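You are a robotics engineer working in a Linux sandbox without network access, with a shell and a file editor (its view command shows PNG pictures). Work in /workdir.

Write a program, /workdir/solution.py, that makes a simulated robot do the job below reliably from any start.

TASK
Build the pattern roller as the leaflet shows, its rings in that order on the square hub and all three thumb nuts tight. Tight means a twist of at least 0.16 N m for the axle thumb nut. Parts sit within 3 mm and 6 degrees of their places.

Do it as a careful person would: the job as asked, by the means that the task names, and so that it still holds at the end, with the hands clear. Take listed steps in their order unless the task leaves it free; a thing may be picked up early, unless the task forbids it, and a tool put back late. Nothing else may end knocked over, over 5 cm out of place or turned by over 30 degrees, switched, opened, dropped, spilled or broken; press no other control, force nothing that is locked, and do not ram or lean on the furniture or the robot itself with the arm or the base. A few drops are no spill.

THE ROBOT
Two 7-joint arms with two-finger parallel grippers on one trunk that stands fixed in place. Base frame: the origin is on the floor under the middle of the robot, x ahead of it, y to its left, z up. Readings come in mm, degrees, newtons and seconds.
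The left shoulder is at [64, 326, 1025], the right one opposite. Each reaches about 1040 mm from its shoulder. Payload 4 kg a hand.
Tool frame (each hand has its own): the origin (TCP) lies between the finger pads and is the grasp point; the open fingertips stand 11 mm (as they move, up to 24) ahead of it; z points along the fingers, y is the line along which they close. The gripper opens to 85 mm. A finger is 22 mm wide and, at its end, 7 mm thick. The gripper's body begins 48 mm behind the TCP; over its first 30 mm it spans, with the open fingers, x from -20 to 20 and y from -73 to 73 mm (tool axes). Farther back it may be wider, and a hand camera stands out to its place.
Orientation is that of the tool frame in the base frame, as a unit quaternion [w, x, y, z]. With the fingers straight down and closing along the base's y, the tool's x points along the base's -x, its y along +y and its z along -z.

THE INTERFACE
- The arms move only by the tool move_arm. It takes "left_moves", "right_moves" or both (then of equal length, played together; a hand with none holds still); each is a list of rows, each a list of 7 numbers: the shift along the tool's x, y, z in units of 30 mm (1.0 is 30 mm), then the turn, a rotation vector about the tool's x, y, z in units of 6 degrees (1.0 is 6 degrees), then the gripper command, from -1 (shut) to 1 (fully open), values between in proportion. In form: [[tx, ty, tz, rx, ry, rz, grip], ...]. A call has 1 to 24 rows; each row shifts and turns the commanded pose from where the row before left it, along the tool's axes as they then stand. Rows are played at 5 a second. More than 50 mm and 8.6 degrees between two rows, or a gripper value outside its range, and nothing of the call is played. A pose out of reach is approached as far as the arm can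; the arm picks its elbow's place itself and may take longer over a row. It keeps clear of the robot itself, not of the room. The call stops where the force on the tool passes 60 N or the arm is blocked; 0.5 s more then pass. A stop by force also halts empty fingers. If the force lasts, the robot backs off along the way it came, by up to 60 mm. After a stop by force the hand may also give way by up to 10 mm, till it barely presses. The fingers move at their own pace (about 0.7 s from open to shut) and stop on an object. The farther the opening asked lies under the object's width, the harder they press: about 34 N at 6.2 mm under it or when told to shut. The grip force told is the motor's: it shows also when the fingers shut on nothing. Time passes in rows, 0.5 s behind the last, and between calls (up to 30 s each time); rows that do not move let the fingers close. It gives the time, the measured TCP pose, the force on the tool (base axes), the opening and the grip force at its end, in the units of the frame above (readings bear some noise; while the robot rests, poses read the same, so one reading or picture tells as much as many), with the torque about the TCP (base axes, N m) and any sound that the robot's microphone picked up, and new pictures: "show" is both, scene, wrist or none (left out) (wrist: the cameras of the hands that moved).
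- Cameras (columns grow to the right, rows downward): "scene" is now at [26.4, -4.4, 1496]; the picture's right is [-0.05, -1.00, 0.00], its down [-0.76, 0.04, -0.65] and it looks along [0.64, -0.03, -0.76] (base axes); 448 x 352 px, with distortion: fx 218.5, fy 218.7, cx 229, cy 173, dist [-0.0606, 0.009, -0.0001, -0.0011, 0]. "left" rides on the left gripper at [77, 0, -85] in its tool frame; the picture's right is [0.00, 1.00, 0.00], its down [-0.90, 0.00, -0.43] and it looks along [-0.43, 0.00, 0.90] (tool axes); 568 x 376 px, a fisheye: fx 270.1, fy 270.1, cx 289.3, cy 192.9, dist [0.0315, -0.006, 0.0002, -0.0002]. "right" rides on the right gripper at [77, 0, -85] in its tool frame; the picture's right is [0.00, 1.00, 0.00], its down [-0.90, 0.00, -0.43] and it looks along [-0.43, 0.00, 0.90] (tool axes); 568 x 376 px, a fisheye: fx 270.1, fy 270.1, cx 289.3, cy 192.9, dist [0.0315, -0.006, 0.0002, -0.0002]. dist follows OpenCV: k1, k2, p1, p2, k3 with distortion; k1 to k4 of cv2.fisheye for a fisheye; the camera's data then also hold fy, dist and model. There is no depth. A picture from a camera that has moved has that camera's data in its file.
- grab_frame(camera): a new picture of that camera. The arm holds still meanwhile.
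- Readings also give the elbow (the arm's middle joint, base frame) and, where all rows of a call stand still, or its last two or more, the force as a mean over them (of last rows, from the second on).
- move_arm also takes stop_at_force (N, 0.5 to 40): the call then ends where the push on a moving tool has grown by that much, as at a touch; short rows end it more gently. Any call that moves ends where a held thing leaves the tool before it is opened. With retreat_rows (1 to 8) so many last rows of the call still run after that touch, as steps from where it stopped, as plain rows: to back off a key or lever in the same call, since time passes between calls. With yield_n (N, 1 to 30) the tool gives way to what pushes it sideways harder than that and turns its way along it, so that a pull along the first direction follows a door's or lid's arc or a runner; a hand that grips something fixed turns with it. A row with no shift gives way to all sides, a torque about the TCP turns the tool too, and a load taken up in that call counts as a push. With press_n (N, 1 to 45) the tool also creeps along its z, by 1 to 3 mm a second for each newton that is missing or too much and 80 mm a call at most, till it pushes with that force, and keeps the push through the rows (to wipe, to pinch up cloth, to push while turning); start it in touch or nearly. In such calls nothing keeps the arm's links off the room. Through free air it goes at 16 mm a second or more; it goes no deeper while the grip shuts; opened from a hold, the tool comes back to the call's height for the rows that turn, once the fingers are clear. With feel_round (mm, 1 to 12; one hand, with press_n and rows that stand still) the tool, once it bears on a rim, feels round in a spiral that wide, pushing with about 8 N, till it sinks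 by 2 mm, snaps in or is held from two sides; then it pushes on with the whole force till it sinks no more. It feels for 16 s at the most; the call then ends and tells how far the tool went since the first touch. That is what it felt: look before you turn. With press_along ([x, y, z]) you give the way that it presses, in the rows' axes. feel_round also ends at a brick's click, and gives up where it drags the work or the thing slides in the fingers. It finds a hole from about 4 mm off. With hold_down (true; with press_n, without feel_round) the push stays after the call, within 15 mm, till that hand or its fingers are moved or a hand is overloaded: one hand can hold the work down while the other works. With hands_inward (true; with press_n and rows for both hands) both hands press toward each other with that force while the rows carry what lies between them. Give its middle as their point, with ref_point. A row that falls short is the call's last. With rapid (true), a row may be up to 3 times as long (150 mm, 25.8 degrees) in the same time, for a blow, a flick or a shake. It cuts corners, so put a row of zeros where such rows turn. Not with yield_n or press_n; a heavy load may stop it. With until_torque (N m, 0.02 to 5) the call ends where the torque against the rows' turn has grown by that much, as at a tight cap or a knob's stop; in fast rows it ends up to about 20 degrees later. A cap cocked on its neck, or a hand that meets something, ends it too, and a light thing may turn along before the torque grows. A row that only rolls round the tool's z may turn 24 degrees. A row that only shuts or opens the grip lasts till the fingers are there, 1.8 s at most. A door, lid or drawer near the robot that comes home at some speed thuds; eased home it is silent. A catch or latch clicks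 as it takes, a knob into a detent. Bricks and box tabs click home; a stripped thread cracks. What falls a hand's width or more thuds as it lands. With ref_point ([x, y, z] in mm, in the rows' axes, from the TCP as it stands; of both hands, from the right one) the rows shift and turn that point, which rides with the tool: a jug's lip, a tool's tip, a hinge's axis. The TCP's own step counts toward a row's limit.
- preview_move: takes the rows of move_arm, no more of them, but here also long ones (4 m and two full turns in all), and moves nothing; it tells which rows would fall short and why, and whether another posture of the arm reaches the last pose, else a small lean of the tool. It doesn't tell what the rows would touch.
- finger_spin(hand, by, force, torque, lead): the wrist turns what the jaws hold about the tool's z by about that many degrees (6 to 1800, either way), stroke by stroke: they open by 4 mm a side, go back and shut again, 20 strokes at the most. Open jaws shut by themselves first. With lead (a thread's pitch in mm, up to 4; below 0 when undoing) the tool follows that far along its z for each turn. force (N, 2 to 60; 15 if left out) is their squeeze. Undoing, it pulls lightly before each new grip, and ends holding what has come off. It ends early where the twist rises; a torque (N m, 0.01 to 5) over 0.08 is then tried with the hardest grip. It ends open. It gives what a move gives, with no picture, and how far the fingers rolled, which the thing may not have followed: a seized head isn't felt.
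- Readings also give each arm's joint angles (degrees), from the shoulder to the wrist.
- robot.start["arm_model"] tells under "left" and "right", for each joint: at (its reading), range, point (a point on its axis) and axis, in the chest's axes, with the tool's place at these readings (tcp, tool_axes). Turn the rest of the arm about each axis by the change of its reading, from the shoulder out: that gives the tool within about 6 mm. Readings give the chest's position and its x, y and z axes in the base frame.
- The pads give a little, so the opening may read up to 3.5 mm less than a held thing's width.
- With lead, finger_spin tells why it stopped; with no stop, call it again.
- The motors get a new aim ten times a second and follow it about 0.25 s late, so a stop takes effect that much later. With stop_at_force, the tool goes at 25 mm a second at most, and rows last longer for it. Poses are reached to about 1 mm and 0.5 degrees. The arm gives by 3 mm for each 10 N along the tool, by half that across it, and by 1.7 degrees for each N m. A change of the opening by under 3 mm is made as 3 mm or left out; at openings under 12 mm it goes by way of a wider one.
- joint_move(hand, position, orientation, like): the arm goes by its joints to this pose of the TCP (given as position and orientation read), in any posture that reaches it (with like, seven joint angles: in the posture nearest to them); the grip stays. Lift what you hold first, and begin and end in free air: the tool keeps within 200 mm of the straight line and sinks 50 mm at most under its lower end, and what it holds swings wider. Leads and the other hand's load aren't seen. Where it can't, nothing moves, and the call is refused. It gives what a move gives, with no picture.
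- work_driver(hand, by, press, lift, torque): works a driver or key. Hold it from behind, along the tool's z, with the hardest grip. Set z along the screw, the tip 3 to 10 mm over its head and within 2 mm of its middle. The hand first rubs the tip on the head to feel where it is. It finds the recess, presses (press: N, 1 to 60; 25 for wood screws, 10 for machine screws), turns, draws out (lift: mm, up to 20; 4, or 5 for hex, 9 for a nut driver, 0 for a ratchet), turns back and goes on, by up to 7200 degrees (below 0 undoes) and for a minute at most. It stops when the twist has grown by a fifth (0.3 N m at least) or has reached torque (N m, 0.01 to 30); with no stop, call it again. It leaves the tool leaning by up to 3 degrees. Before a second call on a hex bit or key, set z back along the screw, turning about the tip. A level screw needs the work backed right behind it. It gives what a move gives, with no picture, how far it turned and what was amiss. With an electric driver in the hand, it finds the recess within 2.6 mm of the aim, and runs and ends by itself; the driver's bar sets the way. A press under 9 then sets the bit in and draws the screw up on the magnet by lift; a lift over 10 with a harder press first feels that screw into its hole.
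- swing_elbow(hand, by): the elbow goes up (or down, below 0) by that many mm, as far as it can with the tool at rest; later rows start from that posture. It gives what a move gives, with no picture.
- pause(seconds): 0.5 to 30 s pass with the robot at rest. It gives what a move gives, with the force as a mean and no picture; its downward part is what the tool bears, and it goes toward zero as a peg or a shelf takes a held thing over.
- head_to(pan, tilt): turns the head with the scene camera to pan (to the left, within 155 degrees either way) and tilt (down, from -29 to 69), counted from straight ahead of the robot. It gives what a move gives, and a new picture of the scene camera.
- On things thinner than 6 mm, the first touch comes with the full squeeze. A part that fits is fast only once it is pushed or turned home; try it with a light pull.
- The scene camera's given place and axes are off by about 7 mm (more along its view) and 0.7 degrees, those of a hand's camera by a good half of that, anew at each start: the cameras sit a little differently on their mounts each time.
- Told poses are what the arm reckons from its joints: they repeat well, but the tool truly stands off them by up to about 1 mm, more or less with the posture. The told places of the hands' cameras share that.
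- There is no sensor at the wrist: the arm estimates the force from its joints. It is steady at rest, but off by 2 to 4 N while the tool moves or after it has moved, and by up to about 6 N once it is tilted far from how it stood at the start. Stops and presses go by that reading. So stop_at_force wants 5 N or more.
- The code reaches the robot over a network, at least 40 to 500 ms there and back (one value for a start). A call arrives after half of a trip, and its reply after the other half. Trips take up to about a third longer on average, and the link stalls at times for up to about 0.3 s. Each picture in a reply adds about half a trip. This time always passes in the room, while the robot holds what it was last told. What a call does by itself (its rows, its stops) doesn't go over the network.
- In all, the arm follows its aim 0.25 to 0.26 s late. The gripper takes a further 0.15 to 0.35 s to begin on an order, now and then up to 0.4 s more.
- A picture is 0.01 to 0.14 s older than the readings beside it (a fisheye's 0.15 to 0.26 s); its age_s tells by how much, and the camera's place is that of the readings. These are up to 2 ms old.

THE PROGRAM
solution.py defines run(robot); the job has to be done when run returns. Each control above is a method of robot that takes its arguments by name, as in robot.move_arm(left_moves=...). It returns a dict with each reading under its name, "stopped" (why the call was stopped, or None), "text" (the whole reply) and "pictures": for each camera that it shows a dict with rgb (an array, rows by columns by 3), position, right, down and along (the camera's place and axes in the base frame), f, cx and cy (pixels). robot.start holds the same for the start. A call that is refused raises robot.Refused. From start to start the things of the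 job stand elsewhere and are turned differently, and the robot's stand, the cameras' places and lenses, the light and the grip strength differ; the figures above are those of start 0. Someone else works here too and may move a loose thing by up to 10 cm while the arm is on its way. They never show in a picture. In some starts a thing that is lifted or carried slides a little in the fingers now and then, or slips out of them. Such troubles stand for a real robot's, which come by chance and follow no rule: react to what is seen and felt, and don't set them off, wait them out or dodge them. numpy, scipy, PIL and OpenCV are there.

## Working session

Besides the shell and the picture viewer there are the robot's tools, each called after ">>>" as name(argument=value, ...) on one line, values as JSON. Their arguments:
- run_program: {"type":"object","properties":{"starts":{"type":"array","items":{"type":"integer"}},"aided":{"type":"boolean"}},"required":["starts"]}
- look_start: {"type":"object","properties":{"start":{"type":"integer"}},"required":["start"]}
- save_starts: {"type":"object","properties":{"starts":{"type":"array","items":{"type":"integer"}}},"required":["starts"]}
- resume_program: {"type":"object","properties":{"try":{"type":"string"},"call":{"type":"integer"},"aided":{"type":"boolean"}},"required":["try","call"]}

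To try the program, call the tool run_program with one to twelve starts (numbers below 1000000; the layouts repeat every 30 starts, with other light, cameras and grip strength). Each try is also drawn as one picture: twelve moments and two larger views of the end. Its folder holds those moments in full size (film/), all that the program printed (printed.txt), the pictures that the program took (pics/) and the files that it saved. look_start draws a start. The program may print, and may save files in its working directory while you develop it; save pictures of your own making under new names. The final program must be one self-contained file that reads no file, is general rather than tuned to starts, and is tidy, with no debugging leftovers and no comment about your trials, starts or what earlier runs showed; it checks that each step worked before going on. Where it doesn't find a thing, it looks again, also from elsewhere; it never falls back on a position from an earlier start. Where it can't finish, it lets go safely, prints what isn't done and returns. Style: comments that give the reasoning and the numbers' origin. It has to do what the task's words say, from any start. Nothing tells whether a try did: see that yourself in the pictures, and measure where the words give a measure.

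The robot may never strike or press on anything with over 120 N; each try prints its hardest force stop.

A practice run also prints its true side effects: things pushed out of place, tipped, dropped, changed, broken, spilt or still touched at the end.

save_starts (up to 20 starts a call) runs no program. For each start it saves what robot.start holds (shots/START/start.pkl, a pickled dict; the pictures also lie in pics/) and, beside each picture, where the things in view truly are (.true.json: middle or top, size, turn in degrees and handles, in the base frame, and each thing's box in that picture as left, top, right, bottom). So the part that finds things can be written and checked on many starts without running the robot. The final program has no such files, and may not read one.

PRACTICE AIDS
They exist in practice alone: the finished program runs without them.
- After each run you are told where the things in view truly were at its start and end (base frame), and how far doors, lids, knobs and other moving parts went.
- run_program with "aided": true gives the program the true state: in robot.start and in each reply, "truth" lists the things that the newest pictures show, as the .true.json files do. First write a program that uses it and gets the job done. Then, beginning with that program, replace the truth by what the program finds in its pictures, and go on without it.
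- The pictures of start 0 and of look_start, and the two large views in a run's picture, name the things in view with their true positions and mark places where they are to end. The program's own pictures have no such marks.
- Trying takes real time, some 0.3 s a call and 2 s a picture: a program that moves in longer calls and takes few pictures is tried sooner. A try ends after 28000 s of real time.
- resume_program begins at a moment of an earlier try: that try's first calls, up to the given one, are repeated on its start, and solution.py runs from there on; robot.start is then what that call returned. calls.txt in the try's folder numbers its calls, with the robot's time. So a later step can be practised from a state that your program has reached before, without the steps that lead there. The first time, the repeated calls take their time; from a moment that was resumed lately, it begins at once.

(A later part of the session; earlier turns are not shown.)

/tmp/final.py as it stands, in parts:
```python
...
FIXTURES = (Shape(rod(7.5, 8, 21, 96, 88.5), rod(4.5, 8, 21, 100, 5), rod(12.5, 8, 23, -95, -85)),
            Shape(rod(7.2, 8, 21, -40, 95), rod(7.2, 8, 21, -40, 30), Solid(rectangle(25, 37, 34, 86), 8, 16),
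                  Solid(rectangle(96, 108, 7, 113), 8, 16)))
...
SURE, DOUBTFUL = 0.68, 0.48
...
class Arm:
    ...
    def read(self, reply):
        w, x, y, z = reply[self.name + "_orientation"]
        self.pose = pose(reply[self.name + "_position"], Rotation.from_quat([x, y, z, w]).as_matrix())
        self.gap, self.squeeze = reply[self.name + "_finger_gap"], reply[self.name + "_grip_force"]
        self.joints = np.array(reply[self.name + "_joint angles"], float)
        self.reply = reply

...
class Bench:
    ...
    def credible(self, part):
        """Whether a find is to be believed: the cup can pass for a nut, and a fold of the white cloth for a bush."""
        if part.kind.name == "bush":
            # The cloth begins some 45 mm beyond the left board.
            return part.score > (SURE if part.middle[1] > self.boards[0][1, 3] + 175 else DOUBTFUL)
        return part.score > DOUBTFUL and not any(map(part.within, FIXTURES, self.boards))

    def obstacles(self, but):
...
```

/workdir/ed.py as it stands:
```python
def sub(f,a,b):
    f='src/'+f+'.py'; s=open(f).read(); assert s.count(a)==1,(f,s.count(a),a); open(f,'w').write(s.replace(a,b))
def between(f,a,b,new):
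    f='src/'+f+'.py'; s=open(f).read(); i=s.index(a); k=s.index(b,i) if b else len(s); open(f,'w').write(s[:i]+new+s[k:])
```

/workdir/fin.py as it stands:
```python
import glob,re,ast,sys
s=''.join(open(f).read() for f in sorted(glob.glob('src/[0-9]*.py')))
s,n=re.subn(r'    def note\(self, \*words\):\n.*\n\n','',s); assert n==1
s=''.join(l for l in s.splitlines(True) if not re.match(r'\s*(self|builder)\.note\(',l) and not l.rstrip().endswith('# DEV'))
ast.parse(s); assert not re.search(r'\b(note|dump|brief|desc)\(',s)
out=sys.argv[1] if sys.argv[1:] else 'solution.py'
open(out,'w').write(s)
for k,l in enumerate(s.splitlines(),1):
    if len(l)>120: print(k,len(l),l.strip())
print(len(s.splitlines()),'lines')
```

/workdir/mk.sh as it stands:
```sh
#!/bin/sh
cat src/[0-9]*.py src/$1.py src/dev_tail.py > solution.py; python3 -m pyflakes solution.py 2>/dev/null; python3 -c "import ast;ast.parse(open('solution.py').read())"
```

```bash
cd /workdir && cat > /tmp/p.py <<'EOF'
from ed import *
sub('32_bench','''        return part.score > DOUBTFUL and not any(map(part.within, FIXTURES, self.boards))
''','''        return part.score > DOUBTFUL and not (part.kind.name == "nut" and any(map(part.within, FIXTURES, self.boards)))
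''')
EOF
python3 - < /tmp/p.py; python3 fin.py /tmp/final.py; ./mk.sh t9; timeout 575 python3 e7.py 028 2>&1 | cut -c1-170
```

```text
2108 lines
028s66:0 21s n=16 0.82 foa78 lea89 lea85 flo92 sle82 sle80 pla78 han74 nut88 nut84 nut81 spa88 spa87 bus78 bus74 hub76
028s69:0 33s n=16 0.73 foa79 lea89 lea83 flo72 sle82 sle76 pla79 han71 nut89 nut87 nut80 spa85 spa76 bus67 bus66 hub87
028s71:0 45s n=16 0.76 foa71 lea91 lea86 flo84 sle88 sle82 pla80 han64 nut89 nut86 nut78 spa89 spa88 bus77 bus73 hub85
028s77:0 46s n=16 0.66 foa74 lea90 lea74 flo76 sle84 sle81 pla73 han73 nut76 nut75 nut67 spa85 spa74 bus80 bus64 hub86
028s79:0 38s n=16 0.69 foa77 lea87 lea81 flo77 sle86 sle76 pla79 han72 nut87 nut85 nut73 spa81 spa72 bus69 bus64 hub84
028s84:0 38s n=16 0.64 foa73 lea87 lea86 flo87 sle74 sle59 pla79 han71 nut71 nut70 nut58 spa82 spa82 bus77 bus75 hub85
   sleeve [ 646. -180.  756.] tilt 101 s0.59 err [-1.  3. -4.]
   nut [ 521. -324.  751.] tilt 15 s0.58 err [-1.  1. -1.]
028s85:0 33s n=16 0.82 foa70 lea92 lea84 flo88 sle73 sle70 pla80 han67 nut83 nut83 nut70 spa89 spa80 bus84 bus71 hub77
   nut [ 523. -558.  749.] tilt 14 s0.83 err [3. 1. 0.]
028s87:0 40s n=16 0.78 foa75 lea88 lea87 flo87 sle85 sle82 pla81 han67 nut88 nut87 nut83 spa81 spa75 bus78 bus73 hub83
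028s88:0 31s n=16 0.74 foa72 lea84 lea77 flo89 sle81 sle77 pla78 han72 nut85 nut81 nut80 spa67 spa66 bus83 bus70 hub70
028s91:0 42s n=16 0.81 foa72 lea85 lea84 flo90 sle84 sle78 pla76 han65 nut81 nut79 nut78 spa82 spa79 bus72 bus68 hub74
028s94:0 47s n=16 0.69 foa78 lea78 lea78 flo73 sle83 sle79 pla82 han70 nut87 nut85 nut73 spa86 spa67 bus59 bus59 hub81
028s95:0 45s n=16 0.68 foa71 lea84 lea71 flo85 sle86 sle85 pla77 han70 nut85 nut80 nut80 spa86 spa71 bus63 bus60 hub75
```

```bash
cd /workdir && timeout 575 python3 e7.py 027 2>&1 | cut -c1-170
```

```text
027s39:0 34s n=16 0.76 foa76 lea90 lea90 flo86 sle73 sle73 pla77 han72 nut87 nut82 nut75 spa85 spa84 bus75 bus73 hub85
027s41:0 59s n=16 0.71 foa79 lea87 lea85 flo92 sle70 sle69 pla66 han68 nut83 nut74 nut68 spa88 spa83 bus82 bus75 hub85
027s45:0 49s n=16 0.81 foa78 lea90 lea84 flo85 sle86 sle63 pla83 han66 nut86 nut83 nut74 spa83 spa77 bus66 bus65 hub86
027s47:0 40s n=16 0.73 foa69 lea88 lea83 flo78 sle76 sle75 pla76 han66 nut85 nut74 nut70 spa83 spa79 bus72 bus70 hub81
027s48:0 51s n=16 0.71 foa74 lea85 lea78 flo85 sle82 sle77 pla76 han67 nut85 nut82 nut76 spa86 spa78 bus69 bus65 hub84
027s49:0 51s n=16 0.73 foa76 lea84 lea68 flo85 sle81 sle72 pla78 han69 nut84 nut83 nut78 spa81 spa78 bus67 bus58 hub76
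027s51:0 34s n=16 0.83 foa76 lea90 lea86 flo84 sle86 sle79 pla82 han73 nut89 nut87 nut82 spa85 spa84 bus83 bus77 hub82
027s52:0 32s n=16 0.75 foa71 lea90 lea87 flo88 sle87 sle85 pla75 han68 nut86 nut79 nut72 spa86 spa85 bus76 bus73 hub81
   nut [ 609. -374.  755.] tilt 0 s0.79 err [ 3. -1. -0.]
027s53:0 29s n=16 0.75 foa78 lea90 lea89 flo88 sle76 sle75 pla82 han60 nut85 nut83 nut76 spa89 spa86 bus77 bus77 hub83
027s58:0 49s n=16 0.77 foa67 lea83 lea80 flo86 sle84 sle78 pla82 han73 nut91 nut89 nut84 spa86 spa68 bus67 bus53 hub82
027s59:0 44s n=16 0.67 foa72 lea80 lea76 flo91 sle85 sle74 pla78 han72 nut89 nut83 nut78 spa90 spa71 bus64 bus60 hub91
027s65:0 46s n=16 0.73 foa76 lea88 lea88 flo86 sle84 sle75 pla82 han70 nut84 nut81 nut81 spa89 spa78 bus75 bus67 hub80
```

```bash
cd /workdir && timeout 575 python3 e7.py 026 2>&1 | cut -c1-170; diff -r src_bak4 src | grep -v "^Only" | wc -l
```

```text
026s31:0 43s n=16 0.79 foa78 lea92 lea86 flo91 sle82 sle69 pla76 han68 nut82 nut76 nut64 spa88 spa87 bus77 bus75 hub81
   sleeve [ 541. -261.  766.] tilt 0 s0.69 err [-0.  4. -1.]
026s32:0 33s n=16 0.80 foa72 lea88 lea85 flo86 sle81 sle80 pla80 han67 nut88 nut79 nut74 spa85 spa77 bus71 bus71 hub81
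026s33:0 34s n=16 0.74 foa75 lea85 lea81 flo75 sle74 sle68 pla74 han67 nut80 nut80 nut73 spa77 spa72 bus61 bus58 hub80
026s34:0 25s n=16 0.80 foa77 lea88 lea88 flo86 sle89 sle72 pla81 han70 nut89 nut79 nut73 spa88 spa80 bus70 bus70 hub81
026s35:0 36s n=16 0.81 foa73 lea88 lea86 flo87 sle81 sle75 pla72 han72 nut89 nut82 nut79 spa84 spa79 bus74 bus71 hub69
026s36:0 40s n=16 0.75 foa74 lea86 lea84 flo87 sle79 sle71 pla72 han55 nut78 nut72 nut69 spa83 spa81 bus73 bus71 hub75
026s38:0 63s n=16 0.79 foa67 lea90 lea77 flo80 sle85 sle77 pla79 han64 nut87 nut80 nut76 spa82 spa77 bus75 bus72 hub84
026s44:0 47s n=16 0.71 foa78 lea81 lea80 flo92 sle84 sle79 pla77 han73 nut90 nut86 nut70 spa78 spa76 bus79 bus70 hub77
026s54:0 42s n=16 0.80 foa75 lea84 lea83 flo79 sle85 sle75 pla83 han71 nut85 nut82 nut69 spa84 spa78 bus72 bus71 hub87
026s55:0 71s n=16 0.75 foa66 lea77 lea62 flo73 sle79 sle77 pla85 han69 nut87 nut86 nut74 spa70 spa65 bus69 bus66 hub69
026s56:0 49s n=16 0.69 foa76 lea82 lea75 flo79 sle82 sle80 pla79 han67 nut91 nut87 nut80 spa92 spa80 bus77 bus66 hub85
026s57:0 40s n=16 0.64 foa71 lea83 lea75 flo84 sle69 sle68 pla66 han66 nut76 nut72 nut72 spa78 spa69 bus72 bus66 hub77
463
```

```bash
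cd /workdir && cat src/10_geom.py src/15_parts.py src/17_hand.py
```

```text
# ---------------------------------------------------------------- poses

EX, EY, EZ = np.eye(3)


def turn(vector):
    """Rotation matrix of a rotation vector in degrees."""
    return cv2.Rodrigues(np.radians(np.asarray(vector, float)))[0]


def turn_vector(R):
    return np.degrees(Rotation.from_matrix(R).as_rotvec())


def pose(p=(0, 0, 0), R=np.eye(3)):
    T = np.eye(4)
    T[:3, :3], T[:3, 3] = R, p
    return T


def inv(T):
    return pose(-T[:3, 3] @ T[:3, :3], T[:3, :3].T)


def apply(T, points):
    return np.asarray(points, float) @ T[:3, :3].T + T[:3, 3]


def shift(x=0.0, y=0.0, z=0.0):
    return pose((x, y, z))


def spin(degrees, axis=EZ):
    return pose(R=turn(degrees * axis))


def norm(v):
    return float(np.linalg.norm(v))


def unit(v):
    return np.asarray(v, float) / (norm(v) + 1e-12)


def wrap(angle, period=360.0):
    return (angle + period / 2) % period - period / 2


def heading(v):
    return float(np.degrees(np.arctan2(v[1], v[0])))


def angle_between(a, b):
    return float(np.degrees(np.arccos(np.clip(unit(a) @ unit(b), -1, 1))))


def tip_onto(a, b):
    """The smallest rotation that takes direction a to direction b."""
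    axis = np.cross(a, b)
    if norm(axis) < 1e-9:
        axis = np.cross(a, EX if abs(a[0]) < 0.9 else EY)
    return turn(unit(axis) * angle_between(a, b))


def about(point, R):
    """The motion that turns things by R about a point."""
    return pose(point - R @ point, R)


# ---------------------------------------------------------------- shapes

def circle(radius, x=0.0, y=0.0, sides=40):
    a = np.arange(sides) * 2 * np.pi / sides
    return np.c_[x + radius * np.cos(a), y + radius * np.sin(a)]


def rectangle(x0, x1, y0, y1):
    return np.array([[x0, y0], [x1, y0], [x1, y1], [x0, y1]], float)


def square(side, x=0.0, y=0.0):
    return rectangle(x - side / 2, x + side / 2, y - side / 2, y + side / 2)


class Solid:
    """A convex body between a lower and an upper outline (anticlockwise), or a hole of that form."""

    def __init__(self, outline, z0, z1, upper=None, place=np.eye(4), hole=False):
        upper = outline if upper is None else upper
        self.form, self.place, n = (outline, z0, z1, upper), place, len(outline)
        self.lo = apply(place, np.c_[outline, np.full(n, z0)])
        self.hi = apply(place, np.c_[upper, np.full(n, z1)])
        self.hole = hole
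        sides = np.cross(np.roll(self.lo, -1, 0) - self.lo, self.hi - self.lo)
        sides /= np.linalg.norm(sides, axis=1, keepdims=True)
        self.normals = np.vstack([sides, -place[:3, 2], place[:3, 2]])
        self.offsets = np.sum(self.normals * np.vstack([self.lo, self.lo[0], self.hi[0]]), 1)
        self.corners = np.vstack([self.lo, self.hi])
        self.middle = self.corners.mean(0)

    def moved(self, motion):
        return Solid(*self.form, motion @ self.place)

    @cached_property
    def skin(self):
        """Points all over the surface, in cells of 5 mm: too close for a finger to fit between them."""
        def filled(a, b):
            return np.linspace(a, b, int(np.linalg.norm(b - a, axis=-1).max() / 4) + 2)
        rims = np.array([self.lo, self.hi])
        lo, hi = filled(rims, np.roll(rims, -1, 1)).swapaxes(0, 1).reshape(2, -1, 3)
        points = np.vstack([self.lo, self.hi] + [filled(a, b).reshape(-1, 3) for a, b in
                                                 ((lo, hi), (lo, lo.mean(0)), (hi, hi.mean(0)))])
        return points[np.unique(np.floor(points / 5), axis=0, return_index=True)[1]]

    def edges(self):
        """Each edge as start, end and the normals of the two faces that meet in it."""
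        n = len(self.lo)
        for i in range(n):
            j = (i + 1) % n
            side = self.normals[i]
            if self.hole:
                yield self.lo[i], self.lo[j], self.normals[n], self.normals[n]
                yield self.hi[i], self.hi[j], self.normals[n + 1], self.normals[n + 1]
            else:
                yield self.lo[i], self.lo[j], self.normals[n], side
                yield self.hi[i], self.hi[j], self.normals[n + 1], side
                yield self.lo[j], self.hi[j], side, self.normals[j]

    def distance(self, points):
        """Signed distance to the surface; near corners it errs on the small, safe side."""
        return (points @ self.normals.T - self.offsets).max(-1)

    def hides(self, eye, points, margin):
        """Which points this body, grown by the margin, covers as seen from the eye."""
        room = self.offsets + margin - self.normals @ eye
        rate = (points - eye) @ self.normals.T
        t = room / np.where(np.abs(rate) < 1e-9, 1e-9, rate)
        enter = np.where(rate <= -1e-9, t, 0.0).max(1)
        leave = np.where(rate > -1e-9, t, 1.0).min(1)
        return enter < np.minimum(leave, 1.0)

    def passes(self, eye, points, margin):
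        """Which points the eye sees clean through this hole, narrowed by the margin."""
        through = np.full(len(points), margin > 0)
        for normal, offset in zip(self.normals[-2:], self.offsets[-2:]):
            t = (offset - normal @ eye) / ((points - eye) @ normal + 1e-9)
            through &= ((eye + t[:, None] * (points - eye)) @ self.normals[:-2].T < self.offsets[:-2] - margin).all(1)
        return through


class Shape:
    """Solids and holes, with points along all edges that a picture could show."""

    def __init__(self, *solids, spacing=1.2):
        self.solids, self.holes = [s for s in solids if not s.hole], [s for s in solids if s.hole]
        rows = []
        for number, solid in enumerate(solids):
            for a, b, n1, n2 in solid.edges():
                count = max(1, int(norm(b - a) / spacing))
                for t in (np.arange(count) + 0.5) / count:
                    rows.append(np.r_[a + t * (b - a), unit(b - a), n1, n2, solid.hole, number])
        rows = np.array(rows).reshape(-1, 14)
        # Edges that touch or lie inside another solid are not on the surface's outline.
        for number, solid in enumerate(solids):
            if not solid.hole:
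                buried = solid.distance(rows[:, :3] + 0.3 * (rows[:, 6:9] + rows[:, 9:12])) < -0.05
                rows = rows[~buried | (rows[:, 13] == number) | (rows[:, 12] > 0)]
        self.points, self.tangents, self.n1, self.n2 = np.split(rows[:, :12], 4, axis=1)
        self.crease = (rows[:, 12] > 0) | (np.sum(self.n1 * self.n2, 1) < 0.7)
        self.corners = np.vstack([solid.corners for solid in self.solids])
        self.known = {}
        self.middle = (self.corners.min(0) + self.corners.max(0)) / 2
        self.radius = np.linalg.norm(self.corners - self.middle, axis=1).max()

    @cached_property
    def skin(self):
        return np.vstack([solid.skin for solid in self.solids])

    @cached_property
    def core(self):
        """Points well within the material, where a picture has the part's own colour."""
        points = np.vstack([s.middle + 0.8 * (s.skin - s.middle) for s in self.solids])
        for hole in self.holes:
            points = points[hole.distance(points) > 1]
        return points[::max(1, len(points) // 80)]

    def distance(self, points):
        return np.min([s.distance(points) for s in self.solids], 0)

    def hides(self, eye, points, margin):
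        hidden = np.zeros(len(points), bool)
        for solid in self.solids:
            hidden |= solid.hides(eye, points, margin)
        for hole in self.holes:
            hidden &= ~hole.passes(eye, points, margin)
        return hidden

    def seen(self, eye):
        """Numbers of the edge points that show from the eye: outlines and creases, unless covered."""
        view = eye - self.points
        front1, front2 = np.sum(view * self.n1, 1) > 0, np.sum(view * self.n2, 1) > 0
        index = np.flatnonzero((front1 != front2) | (front1 & self.crease))
        return index[~self.hides(eye, self.points[index], -0.25)]

    def seen_from(self, eye):
        """Some 50 of the points that show, for a rough search; eyes within about 10 degrees share one answer."""
        key = tuple(np.round(unit(eye - self.middle) * 5))
            index = self.seen(self.middle + 300 * unit(key))
            self.known[key] = index[::max(1, len(index) // 50)]


# ---------------------------------------------------------------- the kit

# All sizes in this section are those of the kit and the bench, as measured in close pictures.
TABLE, BOARD = 740.0, 748.0
BOARD_SIZE = np.array([280.0, 260.0])
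# The feet of the frame's three posts. Seen from the square tie post, the rings' axle is the left one.
TIE, RING_AXLE, FOAM_AXLE = (0.0, 0.0), (65.0, 29.0), (65.0, -29.0)
POSTS = (TIE, RING_AXLE, FOAM_AXLE)


def rod(radius, z0, z1, x=0.0, y=0.0, upper=None, **options):
    sides = 40 if radius > 10 else 20
    top = None if upper is None else circle(upper, x, y, sides)
    return Solid(circle(radius, x, y, sides), z0, z1, top, **options)


def base_outline():
    round_all = np.vstack([circle(23.9, *post) for post in POSTS]).astype(np.float32)
    return cv2.convexHull(round_all, clockwise=False)[:, 0].astype(float)


ALONG_HANDLE = pose((0, 0, 15), turn(90 * EY))
SHAPES = {
    "board": Shape(Solid(square(1) * BOARD_SIZE, 0, BOARD - TABLE), spacing=6),
    "frame": Shape(Solid(base_outline(), 0, 5), Solid(square(11.6), 5, 102), rod(4.9, 5, 104, *RING_AXLE),
                   rod(4.9, 5, 104, *FOAM_AXLE), *[rod(3.95, 102, 126.5, *post) for post in POSTS]),
    "sleeve": Shape(rod(13, 0, 35), rod(8.6, 0, 35, hole=True)),
    "bush": Shape(rod(14, 0, 8), rod(8.9, 8, 21), rod(5.2, 0, 21, hole=True)),
    "hub": Shape(rod(19, 0, 4), Solid(square(20), 4, 100), rod(5.3, 0, 100, hole=True)),
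    "leaf": Shape(rod(28.5, 0, 24), Solid(square(20.6), 0, 24, hole=True)),
    "flower": Shape(rod(28.5, 0, 28), Solid(square(20.6), 0, 28, hole=True)),
    "spacer": Shape(rod(22, 0, 8), Solid(square(20.6), 0, 8, hole=True)),
    "foam": Shape(rod(24, 0, 3.5, upper=27.5), rod(27.5, 3.5, 80.5), rod(27.5, 80.5, 84, upper=24),
                  rod(9.1, 0, 84, hole=True)),
    "handle": Shape(Solid(square(26), 0, 30), Solid(square(12.6), 0, 30, hole=True),
                    rod(4, 13, 33, place=ALONG_HANDLE), rod(11, 33, 45, upper=14.5, place=ALONG_HANDLE),
                    rod(14.5, 45, 108, place=ALONG_HANDLE), rod(14.5, 108, 118, upper=10.5, place=ALONG_HANDLE)),
    "plate": Shape(Solid(rectangle(51, 79, -44, 44), 0, 6), Solid(rectangle(-14, 51, -14, 14), 0, 6),
                   *[rod(4.7, 0, 6, *post, hole=True) for post in POSTS]),
    "nut": Shape(rod(9, 0, 4.5), rod(13.6, 4.5, 14), rod(4.05, 0, 14, hole=True)),
}
# What is fixed on the left and the right board: two pegs and a cup; two pegs and two rails.
FIXTURES = (Shape(rod(7.5, 8, 21, 96, 88.5), rod(4.5, 8, 21, 100, 5), rod(12.5, 8, 23, -95, -85)),
            Shape(rod(7.2, 8, 21, -40, 95), rod(7.2, 8, 21, -40, 30), Solid(rectangle(25, 37, 34, 86), 8, 16),
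                  Solid(rectangle(96, 108, 7, 113), 8, 16)))


class Kind:
    """What is known of one kind of part. Its own z is the axis of its bore, with z = 0 at its foot.

    tints: the ranges of its colour against the table's, see tints().
    tilts: how far its axis may be from upright where it lies; about 90 is on its side.
    fold: how many turns about the axis look alike (0 for round). flips: it is the same upside down.
    """

    def __init__(self, name, count, tints, tilts, fold=0, flips=True, shape=None):
        self.name, self.count, self.tilts, self.fold, self.flips = name, count, tilts, fold, flips
        self.low, self.high = np.array(tints, float).T
        self.shape = shape or SHAPES[name]
        self.height = self.shape.corners[:, 2].max()


ANY, GREY = (-3, 3), ((-0.1, 0.2), (-0.14, 0.14))
KINDS = {kind.name: kind for kind in (
    Kind("frame", 1, ((0.35, 3), (-0.45, 0.08), ANY), (0,), 1, False),
    Kind("foam", 1, ((-0.02, 0.29), (-1.2, -0.16), (-0.3, 3)), (0, 14, 90)),
    Kind("leaf", 2, ((-3, -0.22), (-3, -0.15), ANY), (0, 15, 90), 4),
    Kind("flower", 1, ((0.4, 3), (0.04, 3), ANY), (0, 15, 90), 4),
    Kind("sleeve", 2, ((-3, 0.0), (0.12, 3), ANY), (0, 22, 90)),
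    Kind("plate", 1, ((0.35, 3), (-0.45, 0.08), ANY), (0,), 1),
    Kind("handle", 1, ((0.28, 0.8), (-1.5, -0.33), ANY), (0, 90), 1),
    Kind("nut", 3, ((0.05, 0.55), (-3, -0.28), ANY), (0, 25, 47, 90, 160), 0, False),
    Kind("spacer", 2, (*GREY, (-3, -0.15)), (0, 18), 4),
    Kind("bush", 2, (*GREY, (0.08, 3)), (0, 27, 111, 180), 0, False),
    Kind("hub", 1, ((0.03, 0.24), (-0.2, 0.14), (-3, 0.25)), (0, 95), 4, False))}


@lru_cache(None)
def squeezed_foam(gap):
    """The foam between fingers that close along its x: it turns oval over all its length."""
    narrow, shape = [gap / 55, 1], SHAPES["foam"]
    solids = [Solid(s.form[0] * narrow, *s.form[1:3], s.form[3] * narrow, hole=s.hole)
              for s in shape.solids + shape.holes]
    return Kind("foam", 1, (ANY,) * 3, (0,), shape=Shape(*solids))


# ---------------------------------------------------------------- the hand

# The camera's place on the hand, from the robot's data sheet, and how far the wrist is behind the TCP.
CAMERA = pose((77, 0, -85), np.array([[0, 1, 0], [-0.90259, 0, -0.43051], [-0.43051, 0, 0.90259]]).T)
WRIST = 309.5


def tip_ahead(gap):
    """How far the fingertips stand ahead of the TCP: they swing on links of 57.5 mm (11 mm open, 24 shut)."""
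    return np.sqrt(57.5 ** 2 - (gap / 2 - 5.7) ** 2) - 33.0


def leaning(azimuth, lean):
    """Tool axes with the fingers leaning out from straight down toward the azimuth, camera on top."""
    return turn(azimuth * EZ) @ turn(-lean * EY) @ np.diag([1.0, -1.0, -1.0])


@lru_cache(None)
def hand_solids(gap):
    """The hand in the tool frame: two pads first, then the fingers' links, then all behind the palm."""
    half, tip = gap / 2, tip_ahead(gap)
    links = [(11, tip - 37.5, (half, half + 7.5), tip, (half, half + 7.5)),
             (11, tip - 37.5, (half + 3, half + 18), tip - 8, (half + 3, half + 12)),
             (13.5, tip - 58, (half + 1, half + 32), tip - 34, (half + 1, half + 23)),
             (19.5, -80, (6, 20), tip - 40, (half + 1, half + 13)),
             (14, -92, (25, 71 - 0.15 * half), tip - 52, (half + 15, half + 33))]
    solids = [Solid(rectangle(-x, x, *back), z0, z1, rectangle(-x, x, *front), spin(side))
              for x, z0, back, z1, front in links for side in (0, 180)]
    palm = Solid(rectangle(-22, 22, -38, 38), -90, -50, rectangle(-16, 16, -24, 24))
    return solids + [palm, Solid(circle(39, sides=12), -140, -88), Solid(circle(46, sides=12), -340, -140),
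                     Solid(rectangle(-58, -30, -21, 21), -123, -83), Solid(square(30), -29, 0, place=CAMERA),
                     Solid(rectangle(30, 72, -46, 46), -165, -140)]
```

```bash
cd /workdir && cat src/22_calib.py; sed -n 28,60p src/24_boards.py; python3 - <<'EOF'
import ast,re,collections
s=open('/tmp/final.py').read(); t=ast.parse(s)
names=collections.Counter(re.findall(r'[A-Za-z_][A-Za-z_0-9]*',s))
for n in ast.walk(t):
    if isinstance(n,(ast.FunctionDef,ast.ClassDef)) and names[n.name]<2: print('unused',n.name)
    if isinstance(n,ast.Name) and isinstance(n.ctx,ast.Store) and names[n.id]<2: print('unused var',n.id,n.lineno)
    if isinstance(n,ast.Attribute) and isinstance(n.ctx,ast.Store) and names[n.attr]<2: print('unused attr',n.attr,n.lineno)
for f in ast.walk(t):
    if isinstance(f,ast.FunctionDef):
        st={x.id for x in ast.walk(f) if isinstance(x,ast.Name) and isinstance(x.ctx,ast.Store)}|{a.arg for a in f.args.args}
        ld={x.id for x in ast.walk(f) if isinstance(x,ast.Name) and isinstance(x.ctx,ast.Load)}
        if st-ld-{'_','self'}: print(f.name,st-ld-{'_','self'})
EOF
```

```text
# ---------------------------------------------------------------- the table from above

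# Maps of the table have one cell a millimetre: rows go along x and columns along y, from this corner.
MAP_CORNER, MAP_SIZE = np.array([430.0, -720.0]), (600, 1440)


def map_cells(points):
    cells = np.clip(np.round(points[..., :2] - MAP_CORNER), 0, np.array(MAP_SIZE) - 1).astype(int)
    return cells[..., 0], cells[..., 1]


def lookup(table_map, points):
    return table_map[map_cells(points)]


def from_above(view, z):
    """The picture laid out on the level z, and where it has something to show."""
    x, y = np.meshgrid(*(c + 4 * np.arange(n // 4) + 1.5 for c, n in zip(MAP_CORNER, MAP_SIZE)), indexing="ij")
    points = np.dstack([x, y, np.full(x.shape, z)])
    pixels = view.pixels(points)
    # Beyond 520 mm a pixel covers more than 2 x 4 mm of the table.
    valid = view.shows(pixels) & (np.linalg.norm(points - view.eye, axis=2) < 520)
    pixels = cv2.resize(pixels.astype(np.float32), MAP_SIZE[::-1])
    valid = cv2.resize(valid.astype(np.float32), MAP_SIZE[::-1]) > 0.99
    return cv2.remap(view.rgb, pixels, None, cv2.INTER_CUBIC).clip(0, 255), valid


def tints(rgb, reference=(0.0, 0.0, 0.0)):
    """Logarithms of red over green, blue over green and green: shade and exposure change only the last."""
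    r, g, b = np.moveaxis(np.log(rgb + 8.0), -1, 0)
    return np.stack([r - g, b - g, g], -1) - np.asarray(reference, np.float32)


def table_tint(views):
    """The table's grey-green as this camera gives it: the commonest nearly grey colour on the table's level."""
    seen = np.vstack([tints(rgb[::4, ::4][valid[::4, ::4]]) for rgb, valid in (from_above(v, TABLE) for v in views)])
    tint = np.array([-0.06, -0.04, 5.1])
    for width in (0.14, 0.1, 0.07, 0.05):
        tint = np.median(seen[np.all(np.abs(seen - tint) < [width, width, 0.7], 1)], 0)
    return tint


def disc(diameter):
    return cv2.getStructuringElement(cv2.MORPH_ELLIPSE, (diameter, diameter))


def track_stains(views):
    """Follows paint stains on the table from picture to picture: rows of stain, picture, column and row."""
    maps = []
    for view in views:
        rgb, valid = from_above(view, TABLE)
        tint = tints(cv2.GaussianBlur(rgb, (0, 0), 0.8), view.white)
        bare = np.all(np.abs(tint) < [0.07, 0.07, 0.35], -1).astype(np.uint8)
        bare = cv2.erode(cv2.morphologyEx(bare, cv2.MORPH_CLOSE, disc(13)) & valid, disc(27), borderValue=0)
        maps.append((tint[..., 2] - cv2.GaussianBlur(tint[..., 2], (0, 0), 6), bare))
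    rows, stain = [], 0
    for detail, bare in maps:
        bare[:30] = bare[-30:] = bare[:, :30] = bare[:, -30:] = 0
    for detail, bare in maps:
        corners = cv2.goodFeaturesToTrack(detail, 40, 0.01, 14, mask=bare, blockSize=9)
        for x, y in [] if corners is None else corners[:, 0].astype(int):
            found = []
            for number, (other, valid) in enumerate(maps):
                match = cv2.matchTemplate(other[y - 22:y + 23, x - 22:x + 23], detail[y - 10:y + 11, x - 10:x + 11],
                                          cv2.TM_CCOEFF_NORMED)
                _, best, _, (a, b) = cv2.minMaxLoc(match)
                if valid[y, x] and best > 0.88 and 0 < a < 24 and 0 < b < 24:
                    fine = [0.5 * (m[0] - m[2]) / min(m[0] - 2 * m[1] + m[2], -1e-6)
                            for m in (match[b - 1:b + 2, a], match[b, a - 1:a + 2])]
                    place = MAP_CORNER + [y + b - 12, x + a - 12] + fine
                    found.append([stain, number, *views[number].pixels(np.r_[place, TABLE])])
            if len(found) >= 3:
                rows, stain = rows + found, stain + 1
    return np.array(rows).reshape(-1, 4)


def calibrate(views):
    """Finds how the camera sits on its mount: it must put each stain on one spot of the table in all pictures.

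    The mount is off by some millimetres and tenths of a degree. Each told pose adds an error of its
    own (0.3 mm, 0.04 degrees), which is estimated along with it so that it does not bend the result.
    """
    spread = np.r_[3, 3, 6, 0.6, 0.6, 0.6, np.tile([0.3, 0.3, 0.3, 0.04, 0.04, 0.04], len(views))]
    x = np.zeros(len(spread))
    for _ in range(2):
        rows = track_stains(views)
        stain, number = rows[:, :2].astype(int).T
        places, slopes = np.zeros((len(rows), 2)), np.zeros((len(rows), 2, len(x)))
        for k, view in enumerate(views):
            pixels, here, spots = rows[number == k, 2:], view.pose, []
            for change in np.vstack([np.zeros(6), 0.01 * np.eye(6)]):
                view.place(here @ nudge(change))
                spots.append(view.on_level(pixels, TABLE)[:, :2])
            view.place(here)
            places[number == k] = spots[0]
            slope = np.stack(spots[1:], -1) / 0.01 - spots[0][..., None] / 0.01
            slopes[number == k, :, :6] = slopes[number == k, :, 6 * k + 6:6 * k + 12] = slope
        step, together = np.zeros(len(x)), stain[:, None] == stain
        weight = np.ones(len(rows))
        for width in (3, 1.5, 0.8, 0.5, 0.4, 0.4):
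            centring = np.eye(len(rows)) - together * weight / (together @ weight)[:, None]
            r, J = centring @ places, np.tensordot(centring, slopes, 1)
            # Matches are good to about 0.25 mm.
            weighted = J * weight[:, None, None] / 0.25 ** 2
            information = np.einsum("nia,nib->ab", weighted, J) + np.diag(spread ** -2.0)
            step = -np.linalg.solve(information, np.einsum("nia,ni->a", weighted, r) + x / spread ** 2)
            weight = 1e-6 + 1 / (1 + np.sum((r + J @ step) ** 2, 1) / width ** 2) ** 2
        x = x + step
        for k, view in enumerate(views):
            view.remount(nudge(x[:6] + x[6 * k + 6:6 * k + 12]))
    return nudge(x[:6])
    return max(found, key=lambda entry: entry[1])


def find_boards(views):
    """Poses of the two tan boards, the left one first."""
    tan = share_map(views, BOARD, lambda red, blue, _: (red - blue > 0.27) & (red > 0.1) & (blue < -0.14))
    boards = []
    for side in (1, -1):
        rough, score = best_outline(tan, lambda p: (np.abs(p) - BOARD_SIZE / 2).max(-1), lambda x, y: y * side > 0)
        if score < 0.3:
            raise Trouble("a board wasn't found")
        boards.append(fit_pose(views, SHAPES["board"], rough, (5, 5, 0, 0, 0, 3)))
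    return boards


def find_leaflet(views, boards):
    """The middle of the leaflet's foot, which stands behind the boards and hides the table from there on."""
    covered = share_map(views, TABLE, lambda red, blue, light: (light > 0.2) | (np.hypot(red, blue) > 0.13))
    middle = (boards[0][:3, 3] + boards[1][:3, 3]) / 2

    def outside(p):
        # Only the first 40 mm behind its foot count, over its width of 410.
        return np.where(p[..., 0] > 40, np.inf, np.maximum(-p[..., 0], np.abs(p[..., 1]) - 205))

    return best_outline(covered, outside, lambda x, y: (x > middle[0] + 170) & (np.abs(y - middle[1]) < 300))[0]
unused __str__
```

```bash
cd /workdir && rm -rf src_bak7; cp -r src src_bak7; python3 fin.py && cp solution.py /workdir/v/final_v1.py && grep -n -i -E "trial|debug|DEV|start [0-9]|run [0-9]|open\(|pickle|truth" solution.py; md5sum solution.py
```

```text
2108 lines
490:    prior standard deviation about zero. Returns x and its covariance.
c400a45365b6615fe02693f08ee07dea  solution.py
```

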